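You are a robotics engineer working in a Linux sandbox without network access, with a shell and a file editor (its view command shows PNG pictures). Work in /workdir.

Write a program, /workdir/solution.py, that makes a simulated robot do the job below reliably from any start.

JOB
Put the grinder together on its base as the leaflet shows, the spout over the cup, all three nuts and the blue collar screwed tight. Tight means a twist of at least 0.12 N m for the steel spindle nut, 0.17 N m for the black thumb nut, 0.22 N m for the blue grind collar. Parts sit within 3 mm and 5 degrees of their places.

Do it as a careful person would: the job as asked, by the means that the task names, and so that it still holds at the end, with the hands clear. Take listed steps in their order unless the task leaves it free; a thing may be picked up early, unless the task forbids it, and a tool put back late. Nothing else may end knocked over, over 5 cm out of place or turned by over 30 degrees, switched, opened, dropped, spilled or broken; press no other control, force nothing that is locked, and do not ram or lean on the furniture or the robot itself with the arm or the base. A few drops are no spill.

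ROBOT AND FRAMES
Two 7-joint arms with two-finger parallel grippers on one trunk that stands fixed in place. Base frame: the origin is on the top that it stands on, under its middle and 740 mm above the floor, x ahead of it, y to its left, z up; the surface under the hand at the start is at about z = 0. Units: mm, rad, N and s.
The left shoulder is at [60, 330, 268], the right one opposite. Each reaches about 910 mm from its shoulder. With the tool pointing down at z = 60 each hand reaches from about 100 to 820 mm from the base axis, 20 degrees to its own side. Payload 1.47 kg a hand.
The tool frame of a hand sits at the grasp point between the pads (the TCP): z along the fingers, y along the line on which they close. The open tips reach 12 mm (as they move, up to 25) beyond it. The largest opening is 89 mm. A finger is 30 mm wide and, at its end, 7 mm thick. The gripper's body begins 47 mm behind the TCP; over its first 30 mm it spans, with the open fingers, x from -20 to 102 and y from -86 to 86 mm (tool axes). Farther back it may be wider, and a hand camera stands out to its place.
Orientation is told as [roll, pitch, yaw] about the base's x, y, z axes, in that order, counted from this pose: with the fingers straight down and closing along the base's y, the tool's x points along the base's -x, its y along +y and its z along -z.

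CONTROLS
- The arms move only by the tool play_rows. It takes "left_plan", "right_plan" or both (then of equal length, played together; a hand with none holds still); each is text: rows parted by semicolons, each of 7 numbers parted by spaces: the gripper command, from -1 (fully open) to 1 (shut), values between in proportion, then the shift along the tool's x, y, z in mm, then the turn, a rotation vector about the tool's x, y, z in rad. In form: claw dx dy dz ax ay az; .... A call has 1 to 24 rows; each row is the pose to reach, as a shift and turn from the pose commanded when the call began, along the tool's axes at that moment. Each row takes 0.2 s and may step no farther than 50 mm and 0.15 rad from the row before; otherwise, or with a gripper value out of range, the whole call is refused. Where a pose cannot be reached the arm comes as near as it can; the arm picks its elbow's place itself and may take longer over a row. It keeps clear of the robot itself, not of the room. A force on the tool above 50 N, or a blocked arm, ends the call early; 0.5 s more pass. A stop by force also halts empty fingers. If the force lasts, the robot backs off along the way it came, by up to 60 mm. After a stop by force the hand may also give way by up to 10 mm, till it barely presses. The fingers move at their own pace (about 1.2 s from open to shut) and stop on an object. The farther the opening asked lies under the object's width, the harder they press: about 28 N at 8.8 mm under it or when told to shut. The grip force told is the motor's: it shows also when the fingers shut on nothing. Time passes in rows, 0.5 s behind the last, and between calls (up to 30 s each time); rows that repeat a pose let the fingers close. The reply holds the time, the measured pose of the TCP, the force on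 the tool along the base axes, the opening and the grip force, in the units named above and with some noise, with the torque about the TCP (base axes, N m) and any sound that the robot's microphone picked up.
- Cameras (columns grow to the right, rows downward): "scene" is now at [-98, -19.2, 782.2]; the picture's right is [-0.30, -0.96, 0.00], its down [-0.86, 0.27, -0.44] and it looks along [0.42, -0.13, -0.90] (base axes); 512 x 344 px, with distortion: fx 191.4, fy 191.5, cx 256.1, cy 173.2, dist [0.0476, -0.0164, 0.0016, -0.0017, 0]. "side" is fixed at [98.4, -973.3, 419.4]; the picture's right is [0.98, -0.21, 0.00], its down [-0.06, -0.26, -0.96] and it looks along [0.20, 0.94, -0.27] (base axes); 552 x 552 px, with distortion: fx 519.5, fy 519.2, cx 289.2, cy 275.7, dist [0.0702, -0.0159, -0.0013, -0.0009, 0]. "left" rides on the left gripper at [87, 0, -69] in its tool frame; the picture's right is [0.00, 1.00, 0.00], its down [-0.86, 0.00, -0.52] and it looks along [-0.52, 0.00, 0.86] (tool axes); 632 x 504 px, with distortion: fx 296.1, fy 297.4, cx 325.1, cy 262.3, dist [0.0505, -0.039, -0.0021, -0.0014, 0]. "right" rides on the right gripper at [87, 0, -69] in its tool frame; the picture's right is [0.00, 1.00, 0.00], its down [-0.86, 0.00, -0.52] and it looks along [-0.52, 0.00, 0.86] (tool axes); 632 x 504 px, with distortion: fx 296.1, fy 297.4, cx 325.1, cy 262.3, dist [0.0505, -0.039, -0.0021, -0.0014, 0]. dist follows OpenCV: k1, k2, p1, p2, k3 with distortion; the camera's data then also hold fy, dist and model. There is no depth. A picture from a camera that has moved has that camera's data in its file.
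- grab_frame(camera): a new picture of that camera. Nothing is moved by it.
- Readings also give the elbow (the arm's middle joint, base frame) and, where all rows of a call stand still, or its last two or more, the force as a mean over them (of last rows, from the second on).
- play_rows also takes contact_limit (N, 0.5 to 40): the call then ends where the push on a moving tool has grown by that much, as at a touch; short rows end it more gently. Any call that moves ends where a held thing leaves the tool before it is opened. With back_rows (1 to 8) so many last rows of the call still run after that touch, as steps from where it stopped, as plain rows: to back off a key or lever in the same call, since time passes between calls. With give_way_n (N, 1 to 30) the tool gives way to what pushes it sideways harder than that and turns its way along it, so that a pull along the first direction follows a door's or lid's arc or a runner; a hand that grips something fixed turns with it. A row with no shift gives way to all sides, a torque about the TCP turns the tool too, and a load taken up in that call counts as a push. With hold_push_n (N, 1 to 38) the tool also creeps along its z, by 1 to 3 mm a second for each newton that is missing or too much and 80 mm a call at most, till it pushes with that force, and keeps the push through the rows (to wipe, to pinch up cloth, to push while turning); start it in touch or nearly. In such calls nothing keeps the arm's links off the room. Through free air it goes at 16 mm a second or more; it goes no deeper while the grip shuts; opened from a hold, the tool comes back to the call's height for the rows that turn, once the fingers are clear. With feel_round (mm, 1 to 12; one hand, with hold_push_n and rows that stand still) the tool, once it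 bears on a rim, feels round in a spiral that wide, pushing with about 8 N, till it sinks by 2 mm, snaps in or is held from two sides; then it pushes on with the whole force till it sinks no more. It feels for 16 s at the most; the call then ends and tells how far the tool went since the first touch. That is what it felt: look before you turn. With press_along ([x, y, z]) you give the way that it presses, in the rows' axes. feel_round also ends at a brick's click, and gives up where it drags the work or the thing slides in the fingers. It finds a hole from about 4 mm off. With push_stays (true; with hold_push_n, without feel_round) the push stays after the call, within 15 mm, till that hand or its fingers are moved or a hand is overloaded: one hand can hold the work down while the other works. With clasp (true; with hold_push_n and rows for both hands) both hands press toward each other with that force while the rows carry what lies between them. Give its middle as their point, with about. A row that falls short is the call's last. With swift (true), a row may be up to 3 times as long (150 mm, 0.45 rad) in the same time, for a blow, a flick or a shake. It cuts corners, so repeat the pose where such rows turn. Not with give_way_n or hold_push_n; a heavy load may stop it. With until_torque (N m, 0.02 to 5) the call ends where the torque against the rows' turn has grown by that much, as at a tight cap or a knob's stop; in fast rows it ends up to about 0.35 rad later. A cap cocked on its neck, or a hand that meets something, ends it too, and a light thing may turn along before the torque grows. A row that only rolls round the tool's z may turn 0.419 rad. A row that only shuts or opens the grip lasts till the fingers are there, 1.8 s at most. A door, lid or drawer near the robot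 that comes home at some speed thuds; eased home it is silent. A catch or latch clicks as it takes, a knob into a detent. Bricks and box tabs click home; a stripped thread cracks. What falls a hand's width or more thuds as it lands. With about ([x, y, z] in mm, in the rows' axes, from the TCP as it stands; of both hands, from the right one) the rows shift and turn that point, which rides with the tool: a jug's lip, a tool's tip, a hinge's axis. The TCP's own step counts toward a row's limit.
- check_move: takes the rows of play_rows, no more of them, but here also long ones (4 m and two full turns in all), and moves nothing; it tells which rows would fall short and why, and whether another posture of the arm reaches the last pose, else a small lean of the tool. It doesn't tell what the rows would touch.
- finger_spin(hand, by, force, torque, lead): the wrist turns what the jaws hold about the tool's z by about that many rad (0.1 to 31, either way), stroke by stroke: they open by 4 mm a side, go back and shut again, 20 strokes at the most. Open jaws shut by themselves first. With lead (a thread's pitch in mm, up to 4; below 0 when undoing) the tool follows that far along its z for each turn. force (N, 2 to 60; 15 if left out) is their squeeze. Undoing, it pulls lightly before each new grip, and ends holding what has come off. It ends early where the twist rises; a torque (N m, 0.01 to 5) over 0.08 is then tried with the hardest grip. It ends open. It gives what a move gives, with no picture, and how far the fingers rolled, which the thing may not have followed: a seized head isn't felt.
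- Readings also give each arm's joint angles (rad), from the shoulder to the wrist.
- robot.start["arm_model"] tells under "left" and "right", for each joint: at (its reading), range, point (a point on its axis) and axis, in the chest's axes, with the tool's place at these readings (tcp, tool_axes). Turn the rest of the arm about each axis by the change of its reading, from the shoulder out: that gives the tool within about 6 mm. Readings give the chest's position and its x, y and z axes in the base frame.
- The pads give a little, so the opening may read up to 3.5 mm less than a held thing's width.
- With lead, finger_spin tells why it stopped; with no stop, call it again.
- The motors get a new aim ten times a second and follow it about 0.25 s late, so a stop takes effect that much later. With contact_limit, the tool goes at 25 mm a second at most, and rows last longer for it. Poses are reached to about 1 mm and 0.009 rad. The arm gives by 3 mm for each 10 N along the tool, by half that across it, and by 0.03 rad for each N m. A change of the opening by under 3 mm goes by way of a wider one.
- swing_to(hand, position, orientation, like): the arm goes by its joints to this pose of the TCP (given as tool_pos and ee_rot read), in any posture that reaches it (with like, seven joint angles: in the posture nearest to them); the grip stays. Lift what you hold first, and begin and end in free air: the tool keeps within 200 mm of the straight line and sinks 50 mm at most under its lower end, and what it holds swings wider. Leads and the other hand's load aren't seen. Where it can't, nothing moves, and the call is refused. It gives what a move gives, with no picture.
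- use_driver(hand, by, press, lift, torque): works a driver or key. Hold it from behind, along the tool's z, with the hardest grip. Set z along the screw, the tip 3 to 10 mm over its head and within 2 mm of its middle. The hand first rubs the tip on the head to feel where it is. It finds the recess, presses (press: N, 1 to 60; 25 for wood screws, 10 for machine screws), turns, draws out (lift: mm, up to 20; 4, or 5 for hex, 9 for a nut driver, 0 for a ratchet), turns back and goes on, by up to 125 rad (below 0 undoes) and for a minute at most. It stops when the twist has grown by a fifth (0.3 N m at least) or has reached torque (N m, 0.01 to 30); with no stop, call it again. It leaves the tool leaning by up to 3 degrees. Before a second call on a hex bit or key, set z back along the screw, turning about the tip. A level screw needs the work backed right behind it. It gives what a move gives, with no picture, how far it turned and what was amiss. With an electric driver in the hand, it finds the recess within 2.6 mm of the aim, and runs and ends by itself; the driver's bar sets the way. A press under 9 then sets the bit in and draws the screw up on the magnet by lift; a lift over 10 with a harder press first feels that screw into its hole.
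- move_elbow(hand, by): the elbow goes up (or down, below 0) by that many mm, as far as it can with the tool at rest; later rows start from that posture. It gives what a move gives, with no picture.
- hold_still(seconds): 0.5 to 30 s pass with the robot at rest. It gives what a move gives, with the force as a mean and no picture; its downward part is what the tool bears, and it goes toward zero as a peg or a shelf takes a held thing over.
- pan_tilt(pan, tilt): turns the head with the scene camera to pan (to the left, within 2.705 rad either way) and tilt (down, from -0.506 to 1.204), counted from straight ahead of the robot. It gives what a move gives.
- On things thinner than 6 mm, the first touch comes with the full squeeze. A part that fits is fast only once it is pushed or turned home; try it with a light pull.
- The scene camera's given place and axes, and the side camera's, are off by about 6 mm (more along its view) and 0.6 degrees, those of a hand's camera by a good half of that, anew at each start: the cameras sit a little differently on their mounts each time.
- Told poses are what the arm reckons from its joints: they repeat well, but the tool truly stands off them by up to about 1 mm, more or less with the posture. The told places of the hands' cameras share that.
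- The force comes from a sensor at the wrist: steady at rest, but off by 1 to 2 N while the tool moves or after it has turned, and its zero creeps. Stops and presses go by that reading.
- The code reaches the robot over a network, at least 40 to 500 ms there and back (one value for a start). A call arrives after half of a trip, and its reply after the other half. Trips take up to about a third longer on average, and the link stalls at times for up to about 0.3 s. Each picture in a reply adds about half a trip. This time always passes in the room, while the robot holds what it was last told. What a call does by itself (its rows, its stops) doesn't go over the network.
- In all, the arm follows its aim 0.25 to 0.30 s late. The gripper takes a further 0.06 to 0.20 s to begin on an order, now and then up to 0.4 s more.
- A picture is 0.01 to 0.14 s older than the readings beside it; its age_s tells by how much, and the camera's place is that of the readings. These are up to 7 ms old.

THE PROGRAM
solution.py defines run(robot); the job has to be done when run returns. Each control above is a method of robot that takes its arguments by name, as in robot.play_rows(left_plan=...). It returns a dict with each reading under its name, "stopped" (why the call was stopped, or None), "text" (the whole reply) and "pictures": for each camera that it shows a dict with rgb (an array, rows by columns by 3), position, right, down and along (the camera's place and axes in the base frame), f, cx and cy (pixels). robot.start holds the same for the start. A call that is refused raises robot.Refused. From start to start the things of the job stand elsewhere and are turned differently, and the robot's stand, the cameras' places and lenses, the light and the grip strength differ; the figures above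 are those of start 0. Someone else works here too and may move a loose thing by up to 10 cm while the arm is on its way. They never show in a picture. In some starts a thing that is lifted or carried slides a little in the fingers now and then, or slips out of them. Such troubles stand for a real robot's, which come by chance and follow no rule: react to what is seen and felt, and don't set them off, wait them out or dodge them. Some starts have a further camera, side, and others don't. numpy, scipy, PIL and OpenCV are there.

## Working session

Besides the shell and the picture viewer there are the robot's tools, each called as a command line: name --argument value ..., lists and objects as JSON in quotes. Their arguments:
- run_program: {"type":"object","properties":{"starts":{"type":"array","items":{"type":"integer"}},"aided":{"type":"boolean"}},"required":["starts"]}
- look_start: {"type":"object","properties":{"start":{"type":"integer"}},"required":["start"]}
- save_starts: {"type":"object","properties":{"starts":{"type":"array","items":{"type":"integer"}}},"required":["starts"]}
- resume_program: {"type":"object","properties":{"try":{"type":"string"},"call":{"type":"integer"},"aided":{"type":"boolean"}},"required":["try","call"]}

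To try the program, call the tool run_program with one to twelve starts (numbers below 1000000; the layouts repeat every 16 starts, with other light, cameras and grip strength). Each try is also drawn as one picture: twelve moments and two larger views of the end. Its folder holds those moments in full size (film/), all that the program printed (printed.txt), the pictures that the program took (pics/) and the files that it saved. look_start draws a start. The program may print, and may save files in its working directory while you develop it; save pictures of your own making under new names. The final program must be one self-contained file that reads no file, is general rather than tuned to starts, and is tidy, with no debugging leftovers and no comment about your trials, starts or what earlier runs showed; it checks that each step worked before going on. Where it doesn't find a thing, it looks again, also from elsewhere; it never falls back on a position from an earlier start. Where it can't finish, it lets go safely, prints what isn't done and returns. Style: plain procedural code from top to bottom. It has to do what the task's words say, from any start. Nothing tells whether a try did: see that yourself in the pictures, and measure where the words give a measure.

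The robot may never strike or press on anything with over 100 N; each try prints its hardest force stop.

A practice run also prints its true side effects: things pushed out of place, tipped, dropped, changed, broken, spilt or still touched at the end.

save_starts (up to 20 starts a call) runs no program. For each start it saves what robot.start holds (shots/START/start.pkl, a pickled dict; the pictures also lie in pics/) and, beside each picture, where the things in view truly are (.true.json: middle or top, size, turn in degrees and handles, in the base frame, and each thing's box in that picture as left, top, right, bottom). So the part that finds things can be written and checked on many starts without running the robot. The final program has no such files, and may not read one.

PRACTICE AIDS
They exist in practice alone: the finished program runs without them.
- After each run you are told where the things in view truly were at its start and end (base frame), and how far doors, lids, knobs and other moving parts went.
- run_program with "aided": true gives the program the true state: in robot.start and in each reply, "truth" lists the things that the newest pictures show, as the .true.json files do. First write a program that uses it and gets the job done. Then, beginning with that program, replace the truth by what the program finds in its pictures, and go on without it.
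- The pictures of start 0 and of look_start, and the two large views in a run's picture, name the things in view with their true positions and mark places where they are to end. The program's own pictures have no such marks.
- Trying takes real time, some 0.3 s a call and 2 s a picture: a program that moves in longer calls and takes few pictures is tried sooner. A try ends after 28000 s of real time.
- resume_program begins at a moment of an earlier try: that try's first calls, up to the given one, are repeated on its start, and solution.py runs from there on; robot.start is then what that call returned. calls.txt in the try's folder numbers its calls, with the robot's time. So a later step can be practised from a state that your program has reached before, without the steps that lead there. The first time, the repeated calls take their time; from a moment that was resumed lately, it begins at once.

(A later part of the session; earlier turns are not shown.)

resume_program --try "006_start8" --call 172 --aided true

```text
start 8: the program ran to its end; ended at 350 s after 75 calls; force stops 0; side effects: none; picture: runs/009_start8/film.png
truly, at the start (base frame, mm): copper grounds cup middle [183.0, 170.0, 29.0], turned 3.0 degrees; brass bush middle [452.0, -83.0, 4.0], turned -176.0 degrees; white sweeper wheel middle [336.0, -272.0, 5.0], turned 86.0 degrees; cone burr middle [271.0, -296.0, 9.0], turned -93.0 degrees; green feed worm middle [378.0, -362.0, 6.0], turned -39.0 degrees; burr housing middle [451.0, 119.0, 28.0], turned 72.0 degrees; grey ring burr middle [299.0, 95.0, 19.0], turned -68.0 degrees; red throat seal middle [348.0, 339.0, 8.0], turned 82.0 degrees; clear bean hopper middle [411.0, -518.0, 34.0], turned 138.0 degrees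; yellow finger guard middle [201.0, 79.0, 13.0], turned 107.0 degrees; black hopper lid middle [250.0, -441.0, 13.0], turned 117.0 degrees; steel spindle nut middle [362.0, -422.0, 7.0], turned -169.0 degrees; black thumb nut middle [243.0, 214.0, 8.0], turned 141.0 degrees; black thumb nut middle [299.0, 175.0, 8.0], turned -18.0 degrees; blue grind collar middle [89.0, -141.0, 16.0], turned -54.0 degrees; grinder base middle [315.0, -100.0, 72.0], turned -90.0 degrees
truly, at the end (base frame, mm): copper grounds cup middle [267.0, -100.0, 38.0], turned -124.0 degrees; white sweeper wheel middle [350.0, -100.0, 97.0], turned 113.0 degrees; cone burr middle [350.0, -100.0, 111.0], turned -64.0 degrees; green feed worm middle [350.0, -101.0, 126.0], turned 5.0 degrees; burr housing middle [329.0, -101.0, 106.0], turned -90.0 degrees; grey ring burr middle [351.0, -101.0, 123.0], turned -79.0 degrees; red throat seal middle [348.0, 339.0, 8.0], turned 82.0 degrees; clear bean hopper middle [411.0, -518.0, 34.0], turned 138.0 degrees; yellow finger guard middle [201.0, 79.0, 13.0], turned 107.0 degrees; black hopper lid middle [250.0, -441.0, 13.0], turned 117.0 degrees; steel spindle nut middle [350.0, -100.0, 139.0], turned -130.0 degrees; black thumb nut middle [243.0, 214.0, 8.0], turned 141.0 degrees; black thumb nut middle [299.0, 175.0, 8.0], turned -18.0 degrees; blue grind collar middle [89.0, -141.0, 16.0], turned -54.0 degrees; grinder base middle [315.0, -100.0, 72.0], turned -90.0 degrees; leaflet middle [653.0, -145.0, 133.0], turned -87.0 degrees
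.4, 160.4] F=[0.5, 4.0, -0.4] T=[0.03, -0.01, -0.05] gap=20.9 gf=27.9 :: 
   foot z 133.3 2.363
 stroke 6 11 t=254.2 p=[350.3, -100.2, 160.8] F=[-0.1, 0.9, 0.2] T=[-0.04, 0.03, -0.05] gap=20.3 gf=27.9 :: 
   foot z 133.7 2.358
 stroke 7 11 t=261.3 p=[350.5, -99.1, 160.6] F=[-2.2, 3.1, -0.2] T=[0.01, 0.01, -0.08] gap=20.9 gf=27.8 :: 
   foot z 133.5 2.361
 stroke 8 11 t=268.5 p=[350.3, -100.7, 159.9] F=[0.1, 0.1, -0.2] T=[0.01, 0.06, -0.09] gap=20.3 gf=27.9 :: stopped in row 12 (right hand): the torque grew by the amount asked; the commanded pose is now the measured one
   foot z 132.8 2.131
    step 1.562 0.13
    step 1.522 0.08
    step 1.478 0.1
    step 1.436 0.08
    step 1.398 0.05
    step 1.36 0.03
    step 1.321 0.0
    step 1.276 -0.01
    until 1.168 -0.15 stopped in row 5 (right hand): the torque grew by the amount asked; the commanded pose is now the measured one
open t=283.2 p=[350.0, -100.8, 159.6] F=[-0.2, -0.1, 0.0] T=[0.03, -0.03, 0.01] gap=29.5 gf=0.1 :: 
[([350.0, -100.0, 139.0], -130.0, 0, [133.0, 146.0])]
down t=307.2 p=[350.0, -99.6, 152.8] F=[-0.6, 0.4, -2.2] T=[-0.05, -0.14, 0.0] gap=58.9 gf=28.1 :: stopped in row 5 (left hand): the force on the tool changed by as much as was asked; the commanded pose now lies on the row's line, as far along as the tool got
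   foot z 99.00000000000001
feel t=314.9 p=[351.0, -101.0, 131.5] F=[-0.6, 0.3, -0.9] T=[-0.06, -0.04, 0.0] gap=58.9 gf=27.1 :: the left tool went since the first touch: [0.9, -0.3, -19.9] | stopped in row 2 (left hand): it sank and bears again, or is held from two sides; the commanded pose is now the measured one
   foot z 77.7
[([328.0, -101.0, 106.0], -90.0, 0, [78.0, 134.0])]
at grey ring burr t=330.9 p=[298.5, 94.5, 50.2] F=[0.1, -0.2, 0.3] T=[0.03, 0.01, 0.0] gap=73.6 gf=0.1 :: 
shut t=333.2 p=[298.5, 94.9, 50.2] F=[0.4, -0.5, 0.4] T=[0.06, 0.05, -0.01] gap=56.3 gf=27.8 :: 
lifted t=335.1 p=[298.8, 95.7, 214.7] F=[0.0, -0.6, -1.4] T=[0.09, 0.0, -0.01] gap=56.3 gf=26.9 :: 
down t=343.0 p=[350.0, -100.6, 155.1] F=[0.1, 0.1, -1.7] T=[-0.01, 0.0, -0.01] gap=56.3 gf=28.2 :: stopped in row 12 (left hand): the force on the tool changed by as much as was asked; the commanded pose now lies on the row's line, as far along as the tool got
   foot z 104.89999999999999
push t=344.6 p=[350.3, -101.0, 154.9] F=[-1.1, 2.2, 3.5] T=[0.06, 0.1, -0.04] gap=56.3 gf=27.7 :: 
   foot z 104.7
[([351.0, -101.0, 123.0], -79.0, 0, [104.0, 142.0])]
EXC Refused('it found no way there; nothing moved')
```

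```bash
cd /workdir; cut -c1-190 runs/009*/printed.txt | sed 's/the commanded pose.*//; s/stopped in row/row/; s/the force on the tool changed by as much as was asked/contact/' | grep -v "^at \|^lifted" | head -125; tail -1 runs/009*/calls.txt; cat v/top.txt | cut -c1-50
```

```text
 stroke 0 6 t=212.0 p=[350.2, -100.2, 165.4] F=[-1.1, 0.1, 2.3] T=[0.01, 0.07, 0.06] gap=20.9 gf=28.1 :: 
   foot z 138.3 2.381
 stroke 1 11 t=219.0 p=[350.1, -100.1, 163.3] F=[0.6, 4.1, -0.5] T=[0.01, 0.04, -0.06] gap=20.3 gf=28.1 :: 
   foot z 136.2 2.361
 stroke 2 11 t=226.5 p=[350.5, -99.4, 162.9] F=[-1.9, 2.2, -0.2] T=[0.04, 0.04, -0.08] gap=20.9 gf=27.8 :: 
   foot z 135.8 2.361
 stroke 3 11 t=233.5 p=[350.3, -99.9, 162.1] F=[0.2, 3.1, -0.4] T=[-0.03, 0.08, -0.06] gap=20.9 gf=27.6 :: 
   foot z 135.0 2.349
 stroke 4 11 t=240.5 p=[350.3, -99.7, 161.7] F=[0.0, 3.2, -0.6] T=[-0.02, 0.01, -0.04] gap=20.3 gf=27.8 :: 
   foot z 134.6 2.358
 stroke 5 11 t=247.4 p=[350.2, -99.4, 160.4] F=[0.5, 4.0, -0.4] T=[0.03, -0.01, -0.05] gap=20.9 gf=27.9 :: 
   foot z 133.3 2.363
 stroke 6 11 t=254.2 p=[350.3, -100.2, 160.8] F=[-0.1, 0.9, 0.2] T=[-0.04, 0.03, -0.05] gap=20.3 gf=27.9 :: 
   foot z 133.7 2.358
 stroke 7 11 t=261.3 p=[350.5, -99.1, 160.6] F=[-2.2, 3.1, -0.2] T=[0.01, 0.01, -0.08] gap=20.9 gf=27.8 :: 
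   foot z 133.5 2.361
 stroke 8 11 t=268.5 p=[350.3, -100.7, 159.9] F=[0.1, 0.1, -0.2] T=[0.01, 0.06, -0.09] gap=20.3 gf=27.9 :: row 12 (right hand): the torque grew by the amount asked; the commanded 
   foot z 132.8 2.131
    step 1.562 0.13
    step 1.522 0.08
    step 1.478 0.1
    step 1.436 0.08
    step 1.398 0.05
    step 1.36 0.03
    step 1.321 0.0
    step 1.276 -0.01
    until 1.168 -0.15 row 5 (right hand): the torque grew by the amount asked; 
open t=283.2 p=[350.0, -100.8, 159.6] F=[-0.2, -0.1, 0.0] T=[0.03, -0.03, 0.01] gap=29.5 gf=0.1 :: 
[([350.0, -100.0, 139.0], -130.0, 0, [133.0, 146.0])]
down t=307.2 p=[350.0, -99.6, 152.8] F=[-0.6, 0.4, -2.2] T=[-0.05, -0.14, 0.0] gap=58.9 gf=28.1 :: row 5 (left hand): contact; the co
   foot z 99.00000000000001
feel t=314.9 p=[351.0, -101.0, 131.5] F=[-0.6, 0.3, -0.9] T=[-0.06, -0.04, 0.0] gap=58.9 gf=27.1 :: the left tool went since the first touch: [0.9, -0.3, -19.9] | row 2 (left hand
   foot z 77.7
[([328.0, -101.0, 106.0], -90.0, 0, [78.0, 134.0])]
shut t=333.2 p=[298.5, 94.9, 50.2] F=[0.4, -0.5, 0.4] T=[0.06, 0.05, -0.01] gap=56.3 gf=27.8 :: 
down t=343.0 p=[350.0, -100.6, 155.1] F=[0.1, 0.1, -1.7] T=[-0.01, 0.0, -0.01] gap=56.3 gf=28.2 :: row 12 (left hand): contact; the c
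   foot z 104.89999999999999
push t=344.6 p=[350.3, -101.0, 154.9] F=[-1.1, 2.2, 3.5] T=[0.06, 0.1, -0.04] gap=56.3 gf=27.7 :: 
   foot z 104.7
[([351.0, -101.0, 123.0], -79.0, 0, [104.0, 142.0])]
EXC Refused('it found no way there; nothing moved')
246 350.0 s play_rows
```

```bash
cd /workdir; ls; cat devlib.py; echo ------; cat exp.py
```

```text
ba.py
devlib.py
ef.py
exp.py
fitbase.py
mont.py
mount0r.npy
pics
prof.py
runs
shots
solution.py
start0
tru.py
v
vp.py
import numpy as np, os, time, pickle
from scipy.spatial.transform import Rotation as Rot
np.set_printoptions(precision=2,suppress=True,linewidth=200)
R0=np.diag([-1.,1,-1])
def Rof(e): return Rot.from_euler('xyz',e).as_matrix()@R0
def eof(R): return Rot.from_matrix(R@R0).as_euler('xyz')
CAM=np.array([87.,0,-69])
G={'grip':{'left':-1,'right':-1},'pics':[]}
def init(robot):
    G['robot']=robot; G['st']=robot.start; G['t0']=time.time(); G['truth']=robot.start.get('truth')
    for h in ('left','right'):
        G['grip'][h]=1 if robot.start[h+'_gripper_force']>10 else claw(robot.start[h+'_finger_gap'])
def call(name,**k):
    r=getattr(G['robot'],name)(**k)
    if 'clock' in r: G['st']=r
    return r
def pos(h): return np.array(G['st'][h+'_tool_pos'])
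def rot(h): return Rof(G['st'][h+'_ee_rot'])
def claw(gap): return float(np.clip(1-2*gap/88.8,-1,1))
def tip(gap): return 12+np.sqrt(55**2-(gap/2-9)**2)-42.04
def extra(r):
    keys=('clock','left_','right_','chest','head pan')
    return ' | '.join(l for l in r['text'].split('\n') if not l.startswith(keys))
def show(h,tag=''):
    s=G['st']
    print(f"{tag} t={s['clock']} rt={time.time()-G['t0']:.0f} p={s[h+'_tool_pos']} e={s[h+'_ee_rot']} F={s[h+'_force']} T={s[h+'_torque']} gap={s[h+'_finger_gap']} gf={s[h+'_gripper_force']} q={s[h+'_joint angles']} stop={s['stopped']} :: {extra(s)} {list(s.get('pictures',{}))}")
def rows(h,rs,**k):
    return call('play_rows',**{h+'_plan':'; '.join(' '.join('%.4f'%v for v in r) for r in rs)},**k)
def move(h,p,R=None,gap=None,step=40,rest=1,**k):
    if gap is not None: G['grip'][h]=claw(gap)
    c=rot(h); d=c.T@(np.array(p,float)-pos(h))
    w=Rot.from_matrix(c.T@R).as_rotvec() if R is not None else np.zeros(3)
    n=int(max(1,np.ceil(np.linalg.norm(d)/step),np.ceil(np.linalg.norm(w)/0.14)))
    if n>22:
        move(h,pos(h)+c@d/2,c@Rot.from_rotvec(w/2).as_matrix(),step=step,rest=0,**k)
        return move(h,p,R,step=step,rest=rest,**k)
    return rows(h,[[G['grip'][h],*(d*f),*(w*f)] for f in list(np.arange(1,n+1)/n)+[1]*rest],**k)
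def grip(h,gap,n=2):
    G['grip'][h]=claw(gap)
    return rows(h,[[G['grip'][h],0,0,0,0,0,0]]*n)
def swing(h,p,e,like=None):
    return call('swing_to',hand=h,position=[float(x) for x in p],orientation=[float(x) for x in e],like=[float(x) for x in (like if like is not None else G['st'][h+'_joint angles'])])
def snap(c,tag=''):
    r=call('grab_frame',camera=c)
    p=dict(r['pictures'][c]); p['st']={k:v for k,v in G['st'].items() if k not in('pictures','text','arm_model')}; p['cam']=c; p['keys']=list(r)
    if r.get('truth'): G['truth']=r['truth']
    G['pics'].append((tag,p))
    return p
def save(): pickle.dump(G['pics'],open('pics.pkl','wb'))
def find(n,i=0): return [t for t in G['truth'] if t['name']==n][i]
def check(h,poses):
    c=rot(h); p0=pos(h)
    rs=[[G['grip'][h],*(c.T@(np.array(p,float)-p0)),*Rot.from_matrix(c.T@R).as_rotvec()] for p,R in poses]
    return call('check_move',**{h+'_plan':'; '.join(' '.join('%.4f'%v for v in r) for r in rs)})['text']
import cv2
from scipy.optimize import least_squares
SH={'left':np.array([60,330.]),'right':np.array([60,-330.])}
def wrap(a): return (a+np.pi)%(2*np.pi)-np.pi
def azim(h,p): d=np.array(p[:2])-SH[h]; return np.arctan2(d[1],d[0])
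def like(h,p,yaw):
    s=1 if h=='right' else -1; az=azim(h,p); r=np.linalg.norm(np.array(p[:2])-SH[h])
    return [s*az,np.interp(r,[150,370,700],[-.8,-.25,1.0]),0,np.interp(r,[150,370,700],[2.9,2.4,.9]),0,1.0,wrap(s*(az-yaw)-np.pi)]
def goto(h,p,yaw,R=None):
    return swing(h,p,[0,0,wrap(yaw)] if R is None else eof(R),like(h,p,yaw))
def Rc(p): return Rot.from_matrix(np.c_[p['right'],p['down'],p['along']]).as_matrix()
def fix(p,m):
    R=Rc(p); q=dict(p); q['position']=p['position']+R@m[:3]; R=R@Rot.from_rotvec(m[3:6]).as_matrix()
    q['right'],q['down'],q['along']=R.T; return q
def project(p,X):
    X=X-p['position']; d=X@p['along']
    x=X@p['right']/d; y=X@p['down']/d
    k1,k2,p1,p2,k3=p['dist']; r=x*x+y*y; g=1+k1*r+k2*r*r
    return np.stack([p['cx']+p['f']*(x*g+2*p1*x*y+p2*(r+2*x*x)), p['cy']+p['fy']*(y*g+p1*(r+2*y*y)+2*p2*x*y)],-1)
def sample(img,u):
    u=u.astype(np.float32)
    return cv2.remap(img,u[...,0],u[...,1],cv2.INTER_CUBIC,borderMode=cv2.BORDER_REPLICATE)
def search(p,X,T,rng):
    u=project(p,X); t=project(p,X+T*.1)-u; t/=np.linalg.norm(t,axis=1)[:,None]; n=np.c_[-t[:,1],t[:,0]]
    s=np.arange(-rng-1,rng+1.01,.25)
    img=p['rgb'].astype(np.float32)
    v=sum(sample(img,u[:,None]+s[None,:,None]*n[:,None]+k*t[:,None]) for k in(-1,0,1))/3
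    g=np.linalg.norm(v[:,4:]-v[:,:-4],axis=2); s=s[2:-2]
    i=np.clip(g.argmax(1),1,len(s)-2); a=np.arange(len(i))
    d=(g[a,i-1]-g[a,i+1])/(2*(g[a,i-1]-2*g[a,i]+g[a,i+1])-1e-6)
    off=s[i]+np.clip(d,-1,1)*.25
    ok=(g[a,i]>8)&(abs(off)<rng)&(u[:,0]>3)&(u[:,0]<628)&(u[:,1]>3)&(u[:,1]<500)
    return u+n*off[:,None],n,ok
def circ(c,r,z,a): return np.c_[c[0]+r*np.cos(a),c[1]+r*np.sin(a),z+0*a],np.c_[-np.sin(a),np.cos(a),0*a]
def cylsil(c,r,z0,z1,eye,n=8):
    d=eye[:2]-c; ph=np.arctan2(d[1],d[0]); w=np.arccos(r/max(np.linalg.norm(d),r+.01))
    zs=np.linspace(z0,z1,n)
    X=np.vstack([np.c_[np.tile(c+r*np.array([np.cos(ph+s*w),np.sin(ph+s*w)]),(n,1)),zs] for s in(1,-1)])
    return X,np.tile([0,0,1.],(2*n,1))
def basemodel(b,p):
    R=Rot.from_euler('z',b[2]).as_matrix(); o=np.array([b[0],b[1],0]); eye=R.T@(p['position']-o)
    E=[]; ph=np.arctan2(eye[1],eye[0]); a=np.linspace(-1.1,1.1,24)
    E.append(circ((0,0),23.8,84,ph+np.pi+a*1.3)); E.append(circ((0,0),23.8,80,ph+a*.8))
    for s in(1,-1):
        c=np.array([0,s*66]); E.append(cylsil(c,3.1,84,94,eye))
    E.append(cylsil(np.zeros(2),3.9,104,125,eye))
    X=np.vstack([e[0] for e in E]); T=np.vstack([e[1] for e in E])
    return X@R.T+o,T@R.T
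def calib(P,b):
    x=np.r_[np.zeros(6),b]
    for rng in(10,6,4,3,2,2):
        obs=[]
        for p in P:
            q=fix(p,x[:6]); obs.append(search(q,*basemodel(x[6:],q),rng))
        def res(x):
            out=[]
            for p,(u,n,ok) in zip(P,obs):
                q=fix(p,x[:6]); X,T=basemodel(x[6:],q); out.append(((project(q,X)-u)*n).sum(1)[ok])
            return np.r_[np.concatenate(out),x[:6]/np.r_[3,3,3,.005,.005,.005]]
        r=least_squares(res,x,loss='cauchy',f_scale=rng/5,x_scale='jac',max_nfev=15); x=r.x
    print('calib',np.median(abs(r.fun)),x*[1,1,1,1e3,1e3,1e3,1,1,57.3])
    return x
def fine(h,p,R,n=2,tol=.35):
    for i in range(n+1):
        move(h,p,R)
        if np.linalg.norm((pos(h)-p)[:2])<tol: break
def brief(h,tag):
    s=G['st']; print(f"{tag} t={s['clock']} p={s[h+'_tool_pos']} F={s[h+'_force']} T={s[h+'_torque']} gap={s[h+'_finger_gap']} gf={s[h+'_gripper_force']} ::",' | '.join(l[:260] for l in extra(s).split(' | ') if 'joints allow' not in l))
def D(y): return Rof([0,0,y])
def pick(h,name,yaw,dia,tipz,i=0):
    c=np.array(find(name,i)['centre']); grip(h,min(88,dia+16))
    goto(h,[c[0],c[1],200],yaw); snap(h,'hi '+name)
    c=np.array(min((t for t in G['truth'] if t['name']==name),key=lambda t:np.linalg.norm(t['centre']-c))['centre'])
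    move(h,np.array([c[0],c[1],110])-D(yaw)@[60,0,0],D(yaw)); snap(h,'mid '+name)
    z=tipz+tip(dia)
    move(h,[c[0],c[1],110],D(yaw))
    fine(h,[c[0],c[1],z+12],D(yaw)); move(h,[c[0],c[1],z],D(yaw),step=5,contact_limit=4); brief(h,'at '+name); snap(h,'low '+name)
    grip(h,0); brief(h,'shut'); snap(h,'shut '+name)
    G['pickz']=pos(h)[2]
    move(h,[c[0],c[1],215],D(yaw)); brief(h,'lifted'); snap(h,'held '+name)
def down(h,xy,z,R,lim=5):
    move(h,[*xy,z],R,step=5,contact_limit=lim); brief(h,'down'); print('   foot z',pos(h)[2]-G['pickz'])
def park(h):
    p=pos(h); move(h,[p[0],p[1],max(p[2],300)]); goto(h,[330,SH[h][1]*1.5,330],np.sign(SH[h][1])*-1.5)
def housingmodel(b,p):
    R=Rot.from_euler('z',b[2]).as_matrix(); o=np.array([b[0],b[1],b[3]]); eye=R.T@(p['position']-o)
    ph=np.arctan2(eye[1],eye[0]); a=np.linspace(-np.pi,np.pi,40,endpoint=False)
    E=[circ((0,0),24.5,56,a),circ((0,0),29,56,ph+np.pi+a/2.2)]
    for s in(1,-1):
        E.append(circ((0,66*s),3.5,6,a[::3]))
        for t in(1,-1): E.append((np.c_[np.full(10,13*t),s*np.linspace(35,76,10),np.full(10,6)],np.tile([0,1.,0],(10,1))))
    X=np.vstack([e[0] for e in E]); T=np.vstack([e[1] for e in E])
    d=eye-X; Q=X[:,None]+d[:,None]/np.linalg.norm(d,axis=1)[:,None,None]*np.linspace(2,120,40)[None,:,None]
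    hid=((np.hypot(Q[...,0],Q[...,1])<30)&(Q[...,2]<56)).any(1)
    return X@R.T+o,T@R.T,~hid
def fithousing(P,b):
    x=np.array(b,float)
    for rng in(8,5,3,2,2):
        obs=[]
        for p in P:
            X,T,v=housingmodel(x,p); u,n,ok=search(p,X,T,rng); obs.append((u,n,ok&v))
        res=lambda x:np.concatenate([((project(p,housingmodel(x,p)[0])-u)*n).sum(1)[ok] for p,(u,n,ok) in zip(P,obs)])
        r=least_squares(res,x,loss='cauchy',f_scale=rng/5,x_scale='jac',max_nfev=15); x=r.x
    print('housing',np.median(abs(r.fun)),len(r.fun),x*[1,1,57.3,1]); return x
def screw(h,dia,lead,torque,push=3,n=11,maxit=12):
    op=claw(dia+9); G['grip'][h]=1
    for i in range(maxit):
        a=0.41
        rs=[[1,0,0,0,0,0,0]]+[[1,0,0,0,0,0,a*k] for k in range(1,n+1)]
        rows(h,rs,hold_push_n=push,until_torque=0.08); brief(h,f' stroke {i}'); print('   foot z',round(pos(h)[2]-G['pickz'],1),G['st'][h+'_ee_rot'])
        if G['st']['stopped']: break
        rows(h,[[op,0,0,0,0,0,0]]+[[op,0,0,0,0,0,-a*k] for k in range(1,n+1)]); brief(h,' back')
    rows(h,[[1,0,0,0,0,0,0.03*k] for k in range(1,24)],until_torque=torque); show(h,'final')
    call('hold_still',seconds=.5); brief(h,'held')
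    grip(h,dia+9); brief(h,'open')
def screw(h,dia,lead,torque,zmin,n=11,maxit=12,pushes=1,probe=True):
    op=claw(dia+9); G['grip'][h]=1; a=0.41; s=1 if h=='right' else -1
    for i in range(maxit):
        room=2.6-s*G['st'][h+'_joint angles'][6]; m=int(min(13,room/a))
        if m>1:
            rs=[[1,0,0,0,0,0,0]]+[[1,0,0,0 if i<pushes else lead*a*k/6.283,0,0,a*k] for k in range(1,m+1)]
            z0=pos(h)[2]
            rows(h,rs,until_torque=0.11,**({'hold_push_n':3} if i<pushes else {})); brief(h,f' stroke {i} {m}'); print('   foot z',round(pos(h)[2]-G['pickz'],1),G['st'][h+'_joint angles'][6])
            if G['st']['stopped']:
                for k in range(8):
                    rows(h,[[1,0,0,0,0,0,0.04]]*4); print('    step',G['st'][h+'_ee_rot'][2],G['st'][h+'_torque'][2])
                    if abs(G['st'][h+'_torque'][2])>torque: break
                rows(h,[[1,0,0,0,0,0,0.03*k] for k in range(1,16)],until_torque=0.05); print('    until',G['st'][h+'_ee_rot'][2],G['st'][h+'_torque'][2],G['st']['stopped'])
                if G['st']['stopped']: break
        m=int((2.5+s*G['st'][h+'_joint angles'][6])/a); dz=min(0,pos(h)[2]-zmin-lead)
        rows(h,[[op,0,0,0,0,0,0]]+[[op,0,0,dz,0,0,-a*k] for k in range(1,m+1)])
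    grip(h,dia+9); brief(h,'open')
------
def put(h,name,xy,yaw,zover,foot,dia,lim=5):
    goto(h,[*xy,max(215,G['pickz']+zover+25)],yaw); fine(h,[*xy,G['pickz']+zover],D(yaw)); snap(h,'over '+name)
    down(h,xy,G['pickz']+foot-8,D(yaw),lim)
    if pos(h)[2]-G['pickz']>foot+6:
        rows(h,[[1,0,0,0,0,0,0]]*2,hold_push_n=8,feel_round=4); brief(h,'feel'); print('   foot z',pos(h)[2]-G['pickz'])
    else:
        rows(h,[[1,0,0,0,0,0,0]]*5,hold_push_n=6); brief(h,'push'); print('   foot z',pos(h)[2]-G['pickz'])
def up(h,z,name):
    move(h,[*pos(h)[:2],z]); snap(h,'placed '+name); print([(t['centre'],t['yaw'],t['tilt'],t['foot_top_z']) for t in G['truth'] if name in t['name']]); save()
def get(h,name,dia,tipz,rel=0):
    snap('scene'); 
    c=find(name)['centre'] if [t for t in G['truth'] if t['name']==name] else None
    pick(h,name,azim(h,c)+np.pi+rel,dia,tipz); move(h,[*pos(h)[:2],290])
def run(robot):
    init(robot); h='right'; G['pickz']=27.1
    B={'right':np.array([350.1,-100.6]),'left':np.array([349.3,-99.9])}
    M={'right':np.array([2.57,-1.55,1.59,-12.71e-3,1.42e-3,5.3e-3]),'left':np.array([-1.04,-0.73,-0.6,2.74e-3,0.77e-3,-7.82e-3])}
    screw(h,21,1,0.17,160)
    up(h,200,'steel'); park(h)
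    h='left'; xy=B[h]
    x=[430.2,126.4,np.radians(161.7)]; yaw=x[2]; z=32+tip(58); grip(h,76)
    goto(h,[*x[:2],150],yaw); fine(h,[*x[:2],z+30],D(yaw)); move(h,[*x[:2],z],D(yaw),step=5,contact_limit=4); grip(h,0); G['pickz']=pos(h)[2]
    move(h,[*x[:2],240],D(yaw))
    put(h,'housing',xy,0,110,78,58); grip(h,70); up(h,260,'housing')
    yb={k:azim(k,B[k])+np.pi for k in B}
    try:
        get(h,'grey ring burr',57,29.5); put(h,'ring',xy,yb[h],150,106,57); grip(h,68); up(h,260,'ring')
        get(h,'blue grind collar',55,21); put(h,'collar',xy,yb[h]+2.2,152,132,55,3); screw(h,55,2,0.3,150,pushes=3); up(h,260,'collar')
        get(h,'red throat seal',49,9); put(h,'seal',xy,yb[h],168,149,49); grip(h,60); up(h,260,'seal'); park(h)
        h='right'; xy=B[h]
        get(h,'clear bean hopper',58,48); put(h,'hopper',xy,yb[h],175,150,58); grip(h,68); up(h,290,'hopper'); park(h)
        h='left'; xy=B[h]
        get(h,'yellow finger guard',14,12); put(h,'guard',xy,yb[h],232,185,14); grip(h,20); up(h,300,'guard'); park(h)
        h='right'; xy=B[h]
        get(h,'black hopper lid',18,13); put(h,'lid',xy,yb[h],232,214,18); grip(h,30); up(h,320,'lid')
        snap('side','end')
    except Exception as e: print('EXC',repr(e))
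    save()
```

```bash
cd /workdir; cat ef.py; echo -----; cat prof.py; echo ----; cat tru.py mont.py vp.py; ls runs; ls v | head -100
```

```text
from ba import *
def project(p,X):
    X=X-p['position']; d=X@p['along']
    x=X@p['right']/d; y=X@p['down']/d
    k1,k2,p1,p2,k3=p['dist']; r=x*x+y*y; g=1+k1*r+k2*r*r
    return np.stack([p['cx']+p['f']*(x*g+2*p1*x*y+p2*(r+2*x*x)), p['cy']+p['fy']*(y*g+p1*(r+2*y*y)+2*p2*x*y)],-1)
def sample(img,u):
    u=u.astype(np.float32)
    return cv2.remap(img,u[...,0],u[...,1],cv2.INTER_CUBIC,borderMode=cv2.BORDER_REPLICATE)
def search(p,X,T,rng):
    u=project(p,X); t=project(p,X+T*.1)-u; t/=np.linalg.norm(t,axis=1)[:,None]; n=np.c_[-t[:,1],t[:,0]]
    s=np.arange(-rng-1,rng+1.01,.25)
    img=p['rgb'].astype(np.float32)
    v=sum(sample(img,u[:,None]+s[None,:,None]*n[:,None]+k*t[:,None]) for k in(-1,0,1))/3
    g=np.linalg.norm(v[:,4:]-v[:,:-4],axis=2); s=s[2:-2]
    i=np.clip(g.argmax(1),1,len(s)-2); a=np.arange(len(i))
    d=(g[a,i-1]-g[a,i+1])/(2*(g[a,i-1]-2*g[a,i]+g[a,i+1])-1e-6)
    off=s[i]+np.clip(d,-1,1)*.25
    ok=(g[a,i]>8)&(abs(off)<rng)&(u[:,0]>3)&(u[:,0]<628)&(u[:,1]>3)&(u[:,1]<500)
    return u+n*off[:,None],n,ok
def circ(c,r,z,a): return np.c_[c[0]+r*np.cos(a),c[1]+r*np.sin(a),z+0*a],np.c_[-np.sin(a),np.cos(a),0*a]
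def cylsil(c,r,z0,z1,eye,n=8):
    d=eye[:2]-c; ph=np.arctan2(d[1],d[0]); w=np.arccos(r/max(np.linalg.norm(d),r+.01))
    zs=np.linspace(z0,z1,n)
    X=np.vstack([np.c_[np.tile(c+r*np.array([np.cos(ph+s*w),np.sin(ph+s*w)]),(n,1)),zs] for s in(1,-1)])
    return X,np.tile([0,0,1.],(2*n,1))
def draw(p,Xs,sc=3,col=(0,255,255),im=None):
    if im is None: im=cv2.resize(p['rgb'][...,::-1],None,fx=sc,fy=sc,interpolation=cv2.INTER_CUBIC)
    for u in project(p,Xs): cv2.circle(im,tuple(np.round((u+.5)*sc-.5).astype(int).tolist()),1,col,-1)
    return im
-----
from ef import *
from tru import truth
def cutview(p,c,R,Z,ppm=5):
    "resample picture on the vertical plane through c that faces the camera"
    d=np.array([c[0],c[1],0])-p['position']; d[2]=0; d/=np.linalg.norm(d); s=np.array([d[1],-d[0],0])
    a=np.arange(-R,R,1/ppm); z=np.arange(Z,-15,-1/ppm)
    X=np.array([c[0],c[1],0])+a[None,:,None]*s+z[:,None,None]*np.array([0,0,1.])
    im=sample(p['rgb'],project(p,X))[...,::-1].copy()
    im=(255*(im/255.)**.7).astype('uint8')
    for v in range(-R//10*10,R,10): cv2.line(im,(int((v+R)*ppm),0),(int((v+R)*ppm),8),(0,255,255),1)
    for v in range(0,Z,10): cv2.line(im,(0,int((Z-v)*ppm)),(8,int((Z-v)*ppm)),(0,255,255),1)
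    return im
def topview(p,c,z,R,ppm=4,yaw=0):
    a=np.arange(-R,R,1/ppm); u=np.array([np.cos(yaw),np.sin(yaw),0]); v=np.array([np.sin(yaw),-np.cos(yaw),0])
    X=np.array([c[0],c[1],z])+a[None,:,None]*u+a[:,None,None]*v
    im=sample(p['rgb'],project(p,X))[...,::-1].copy()
    im=(255*(im/255.)**.7).astype('uint8')
    for v in range(-R//10*10,R,10):
        for w in range(-R//10*10,R,10): cv2.circle(im,(int((v+R)*ppm),int((w+R)*ppm)),1 if v or w else 3,(0,255,255),-1)
    return im
----
import json,glob,pickle,sys
def truth(s):
    out={}
    for f in sorted(glob.glob(f'shots/{s}/pics/*.true.json')):
        for t in json.load(open(f))['things']:
            out[(t['name'],tuple(t['centre']))]=t
    return list(out.values())
if __name__=='__main__':
  for s in range(16):
    d=pickle.load(open(f'shots/{s}/start.pkl','rb'))
    print('---',s,list(d['pictures']),d['left_tool_pos'],d['right_tool_pos'],d['chest position'],d['head pan, tilt'])
    for t in sorted(truth(s),key=lambda t:t['name']):
        print('   ',t['name'],t['centre'],t['size'],t['yaw'],t['tilt'],{k:v for k,v in t.items() if k not in('name','centre','size','yaw','tilt','box','foot_top_z')})
import sys,cv2,numpy as np
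# usage: mont.py out cols scale flip files...
out,cols,sc,flip=sys.argv[1],int(sys.argv[2]),float(sys.argv[3]),int(sys.argv[4])
ims=[]
for f in sys.argv[5:]:
    i=cv2.imread(f)
    if flip: i=i[::-1,::-1]
    i=cv2.resize(i,None,fx=sc,fy=sc,interpolation=cv2.INTER_CUBIC if sc>1 else cv2.INTER_AREA)
    cv2.putText(i,f.split('/')[-1][:-4],(4,16),0,0.55,(0,255,255),1)
    ims.append(i)
h=max(i.shape[0] for i in ims); w=max(i.shape[1] for i in ims)
ims=[np.pad(i,((0,h-i.shape[0]),(0,w-i.shape[1]),(0,0))) for i in ims]
while len(ims)%cols: ims.append(np.zeros_like(ims[0]))
cv2.imwrite(out,np.vstack([np.hstack(ims[i:i+cols]) for i in range(0,len(ims),cols)]))
import pickle,cv2,numpy as np,sys
def proj(p,X):
    X=np.atleast_2d(X)-p['position']
    x=X@p['right']/(X@p['along']); y=X@p['down']/(X@p['along'])
    k1,k2,p1,p2,k3=p['dist']; r=x*x+y*y; g=1+k1*r+k2*r*r
    return np.c_[p['cx']+p['f']*(x*g+2*p1*x*y+p2*(r+2*x*x)), p['cy']+p['fy']*(y*g+p1*(r+2*y*y)+2*p2*x*y)]
def grid(ims,cols):
    h=max(i.shape[0] for i in ims); w=max(i.shape[1] for i in ims)
    ims=[np.pad(i,((0,h-i.shape[0]),(0,w-i.shape[1]),(0,0))) for i in ims]
    while len(ims)%cols: ims.append(np.zeros_like(ims[0]))
    return np.vstack([np.hstack(ims[i:i+cols]) for i in range(0,len(ims),cols)])
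002_start0
003_start0
004_start0
005_start14
006_start8
007_start8
008_start8
009_start8
a.png
b.png
c.png
top.txt
```

```bash
cd /workdir; cat runs/009_start8/printed.txt | cut -c1-330 | tail -60; cat runs/009_start8/calls.txt | tail -30; ls runs/009_start8 runs/009_start8/film; python tru.py | sed -n '/--- 8 /,/--- 9 /p'
```

```text
 stroke 0 6 t=212.0 p=[350.2, -100.2, 165.4] F=[-1.1, 0.1, 2.3] T=[0.01, 0.07, 0.06] gap=20.9 gf=28.1 :: 
   foot z 138.3 2.381
 stroke 1 11 t=219.0 p=[350.1, -100.1, 163.3] F=[0.6, 4.1, -0.5] T=[0.01, 0.04, -0.06] gap=20.3 gf=28.1 :: 
   foot z 136.2 2.361
 stroke 2 11 t=226.5 p=[350.5, -99.4, 162.9] F=[-1.9, 2.2, -0.2] T=[0.04, 0.04, -0.08] gap=20.9 gf=27.8 :: 
   foot z 135.8 2.361
 stroke 3 11 t=233.5 p=[350.3, -99.9, 162.1] F=[0.2, 3.1, -0.4] T=[-0.03, 0.08, -0.06] gap=20.9 gf=27.6 :: 
   foot z 135.0 2.349
 stroke 4 11 t=240.5 p=[350.3, -99.7, 161.7] F=[0.0, 3.2, -0.6] T=[-0.02, 0.01, -0.04] gap=20.3 gf=27.8 :: 
   foot z 134.6 2.358
 stroke 5 11 t=247.4 p=[350.2, -99.4, 160.4] F=[0.5, 4.0, -0.4] T=[0.03, -0.01, -0.05] gap=20.9 gf=27.9 :: 
   foot z 133.3 2.363
 stroke 6 11 t=254.2 p=[350.3, -100.2, 160.8] F=[-0.1, 0.9, 0.2] T=[-0.04, 0.03, -0.05] gap=20.3 gf=27.9 :: 
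   foot z 133.7 2.358
 stroke 7 11 t=261.3 p=[350.5, -99.1, 160.6] F=[-2.2, 3.1, -0.2] T=[0.01, 0.01, -0.08] gap=20.9 gf=27.8 :: 
   foot z 133.5 2.361
 stroke 8 11 t=268.5 p=[350.3, -100.7, 159.9] F=[0.1, 0.1, -0.2] T=[0.01, 0.06, -0.09] gap=20.3 gf=27.9 :: stopped in row 12 (right hand): the torque grew by the amount asked; the commanded pose is now the measured one
   foot z 132.8 2.131
    step 1.562 0.13
    step 1.522 0.08
    step 1.478 0.1
    step 1.436 0.08
    step 1.398 0.05
    step 1.36 0.03
    step 1.321 0.0
    step 1.276 -0.01
    until 1.168 -0.15 stopped in row 5 (right hand): the torque grew by the amount asked; the commanded pose is now the measured one
open t=283.2 p=[350.0, -100.8, 159.6] F=[-0.2, -0.1, 0.0] T=[0.03, -0.03, 0.01] gap=29.5 gf=0.1 :: 
[([350.0, -100.0, 139.0], -130.0, 0, [133.0, 146.0])]
down t=307.2 p=[350.0, -99.6, 152.8] F=[-0.6, 0.4, -2.2] T=[-0.05, -0.14, 0.0] gap=58.9 gf=28.1 :: stopped in row 5 (left hand): the force on the tool changed by as much as was asked; the commanded pose now lies on the row's line, as far along as the tool got
   foot z 99.00000000000001
feel t=314.9 p=[351.0, -101.0, 131.5] F=[-0.6, 0.3, -0.9] T=[-0.06, -0.04, 0.0] gap=58.9 gf=27.1 :: the left tool went since the first touch: [0.9, -0.3, -19.9] | stopped in row 2 (left hand): it sank and bears again, or is held from two sides; the commanded pose is now the measured one
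   foot z 77.7
[([328.0, -101.0, 106.0], -90.0, 0, [78.0, 134.0])]
at grey ring burr t=330.9 p=[298.5, 94.5, 50.2] F=[0.1, -0.2, 0.3] T=[0.03, 0.01, 0.0] gap=73.6 gf=0.1 :: 
shut t=333.2 p=[298.5, 94.9, 50.2] F=[0.4, -0.5, 0.4] T=[0.06, 0.05, -0.01] gap=56.3 gf=27.8 :: 
lifted t=335.1 p=[298.8, 95.7, 214.7] F=[0.0, -0.6, -1.4] T=[0.09, 0.0, -0.01] gap=56.3 gf=26.9 :: 
down t=343.0 p=[350.0, -100.6, 155.1] F=[0.1, 0.1, -1.7] T=[-0.01, 0.0, -0.01] gap=56.3 gf=28.2 :: stopped in row 12 (left hand): the force on the tool changed by as much as was asked; the commanded pose now lies on the row's line, as far along as the tool got
   foot z 104.89999999999999
push t=344.6 p=[350.3, -101.0, 154.9] F=[-1.1, 2.2, 3.5] T=[0.06, 0.1, -0.04] gap=56.3 gf=27.7 :: 
   foot z 104.7
[([351.0, -101.0, 123.0], -79.0, 0, [104.0, 142.0])]
EXC Refused('it found no way there; nothing moved')
217 316.3 s play_rows
218 317.9 s play_rows
219 318.0 s grab_frame
220 318.1 s grab_frame
221 319.9 s play_rows
222 323.2 s swing_to
223 323.3 s grab_frame
224 324.8 s play_rows
225 324.9 s grab_frame
226 326.1 s play_rows
227 327.4 s play_rows
228 328.4 s play_rows
229 329.4 s play_rows
230 330.9 s play_rows
231 330.9 s grab_frame
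232 333.2 s play_rows
233 333.2 s grab_frame
234 335.1 s play_rows
235 335.2 s grab_frame
236 336.5 s play_rows
237 338.8 s swing_to
238 339.9 s play_rows
239 339.9 s grab_frame
240 343.0 s play_rows
241 344.6 s play_rows
242 347.2 s play_rows
243 348.7 s play_rows
244 348.8 s grab_frame
245 348.9 s grab_frame
246 350.0 s play_rows
runs/009_start8:
calls.txt
film
film.png
pics
pics.pkl
printed.txt
solution.py

runs/009_start8/film:
00_208s.png
01_223s.png
02_237s.png
03_251s.png
04_265s.png
05_280s.png
06_295s.png
07_315s.png
08_318s.png
09_335s.png
10_349s.png
11_350s.png
--- 8 ['scene', 'right', 'left', 'side'] [350.0, 176.1, 332.4] [384.1, -77.9, 382.3] [0.0, 0.0, 268.1] [-0.112, 1.124]
    black hopper lid [250.0, -441.0, 13.0] [58.0, 58.0, 25.0] 117.0 0 {}
    black thumb nut [243.0, 214.0, 8.0] [24.0, 24.0, 15.0] 141.0 0 {}
    black thumb nut [299.0, 175.0, 8.0] [24.0, 24.0, 15.0] -18.0 0 {}
    blue grind collar [89.0, -141.0, 16.0] [68.0, 68.0, 32.0] -54.0 0 {}
    brass bush [452.0, -83.0, 4.0] [20.0, 20.0, 8.0] -176.0 0 {}
    burr housing [451.0, 119.0, 28.0] [158.0, 102.0, 56.0] 72.0 0 {}
    clear bean hopper [411.0, -518.0, 34.0] [58.0, 58.0, 68.0] 138.0 0 {}
    cone burr [271.0, -296.0, 9.0] [32.0, 32.0, 18.0] -93.0 0 {}
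    copper grounds cup [183.0, 170.0, 29.0] [52.0, 52.0, 58.0] 3.0 0 {}
    green feed worm [378.0, -362.0, 6.0] [21.0, 21.0, 12.0] -39.0 0 {}
    grey ring burr [299.0, 95.0, 19.0] [57.0, 57.0, 38.0] -68.0 0 {}
    grinder base [315.0, -100.0, 72.0] [170.0, 170.0, 143.0] -90.0 0 {}
    red throat seal [348.0, 339.0, 8.0] [49.0, 49.0, 16.0] 82.0 0 {}
    steel spindle nut [362.0, -422.0, 7.0] [21.0, 21.0, 13.0] -169.0 0 {}
    white sweeper wheel [336.0, -272.0, 5.0] [46.0, 46.0, 10.0] 86.0 0 {}
    yellow finger guard [201.0, 79.0, 13.0] [50.0, 50.0, 25.0] 107.0 0 {}
--- 9 ['scene', 'right', 'left', 'side'] [418.7, 503.5, 352.4] [390.7, 22.7, 391.6] [-0.0, 0.0, 267.9] [0.208, 1.072]
```

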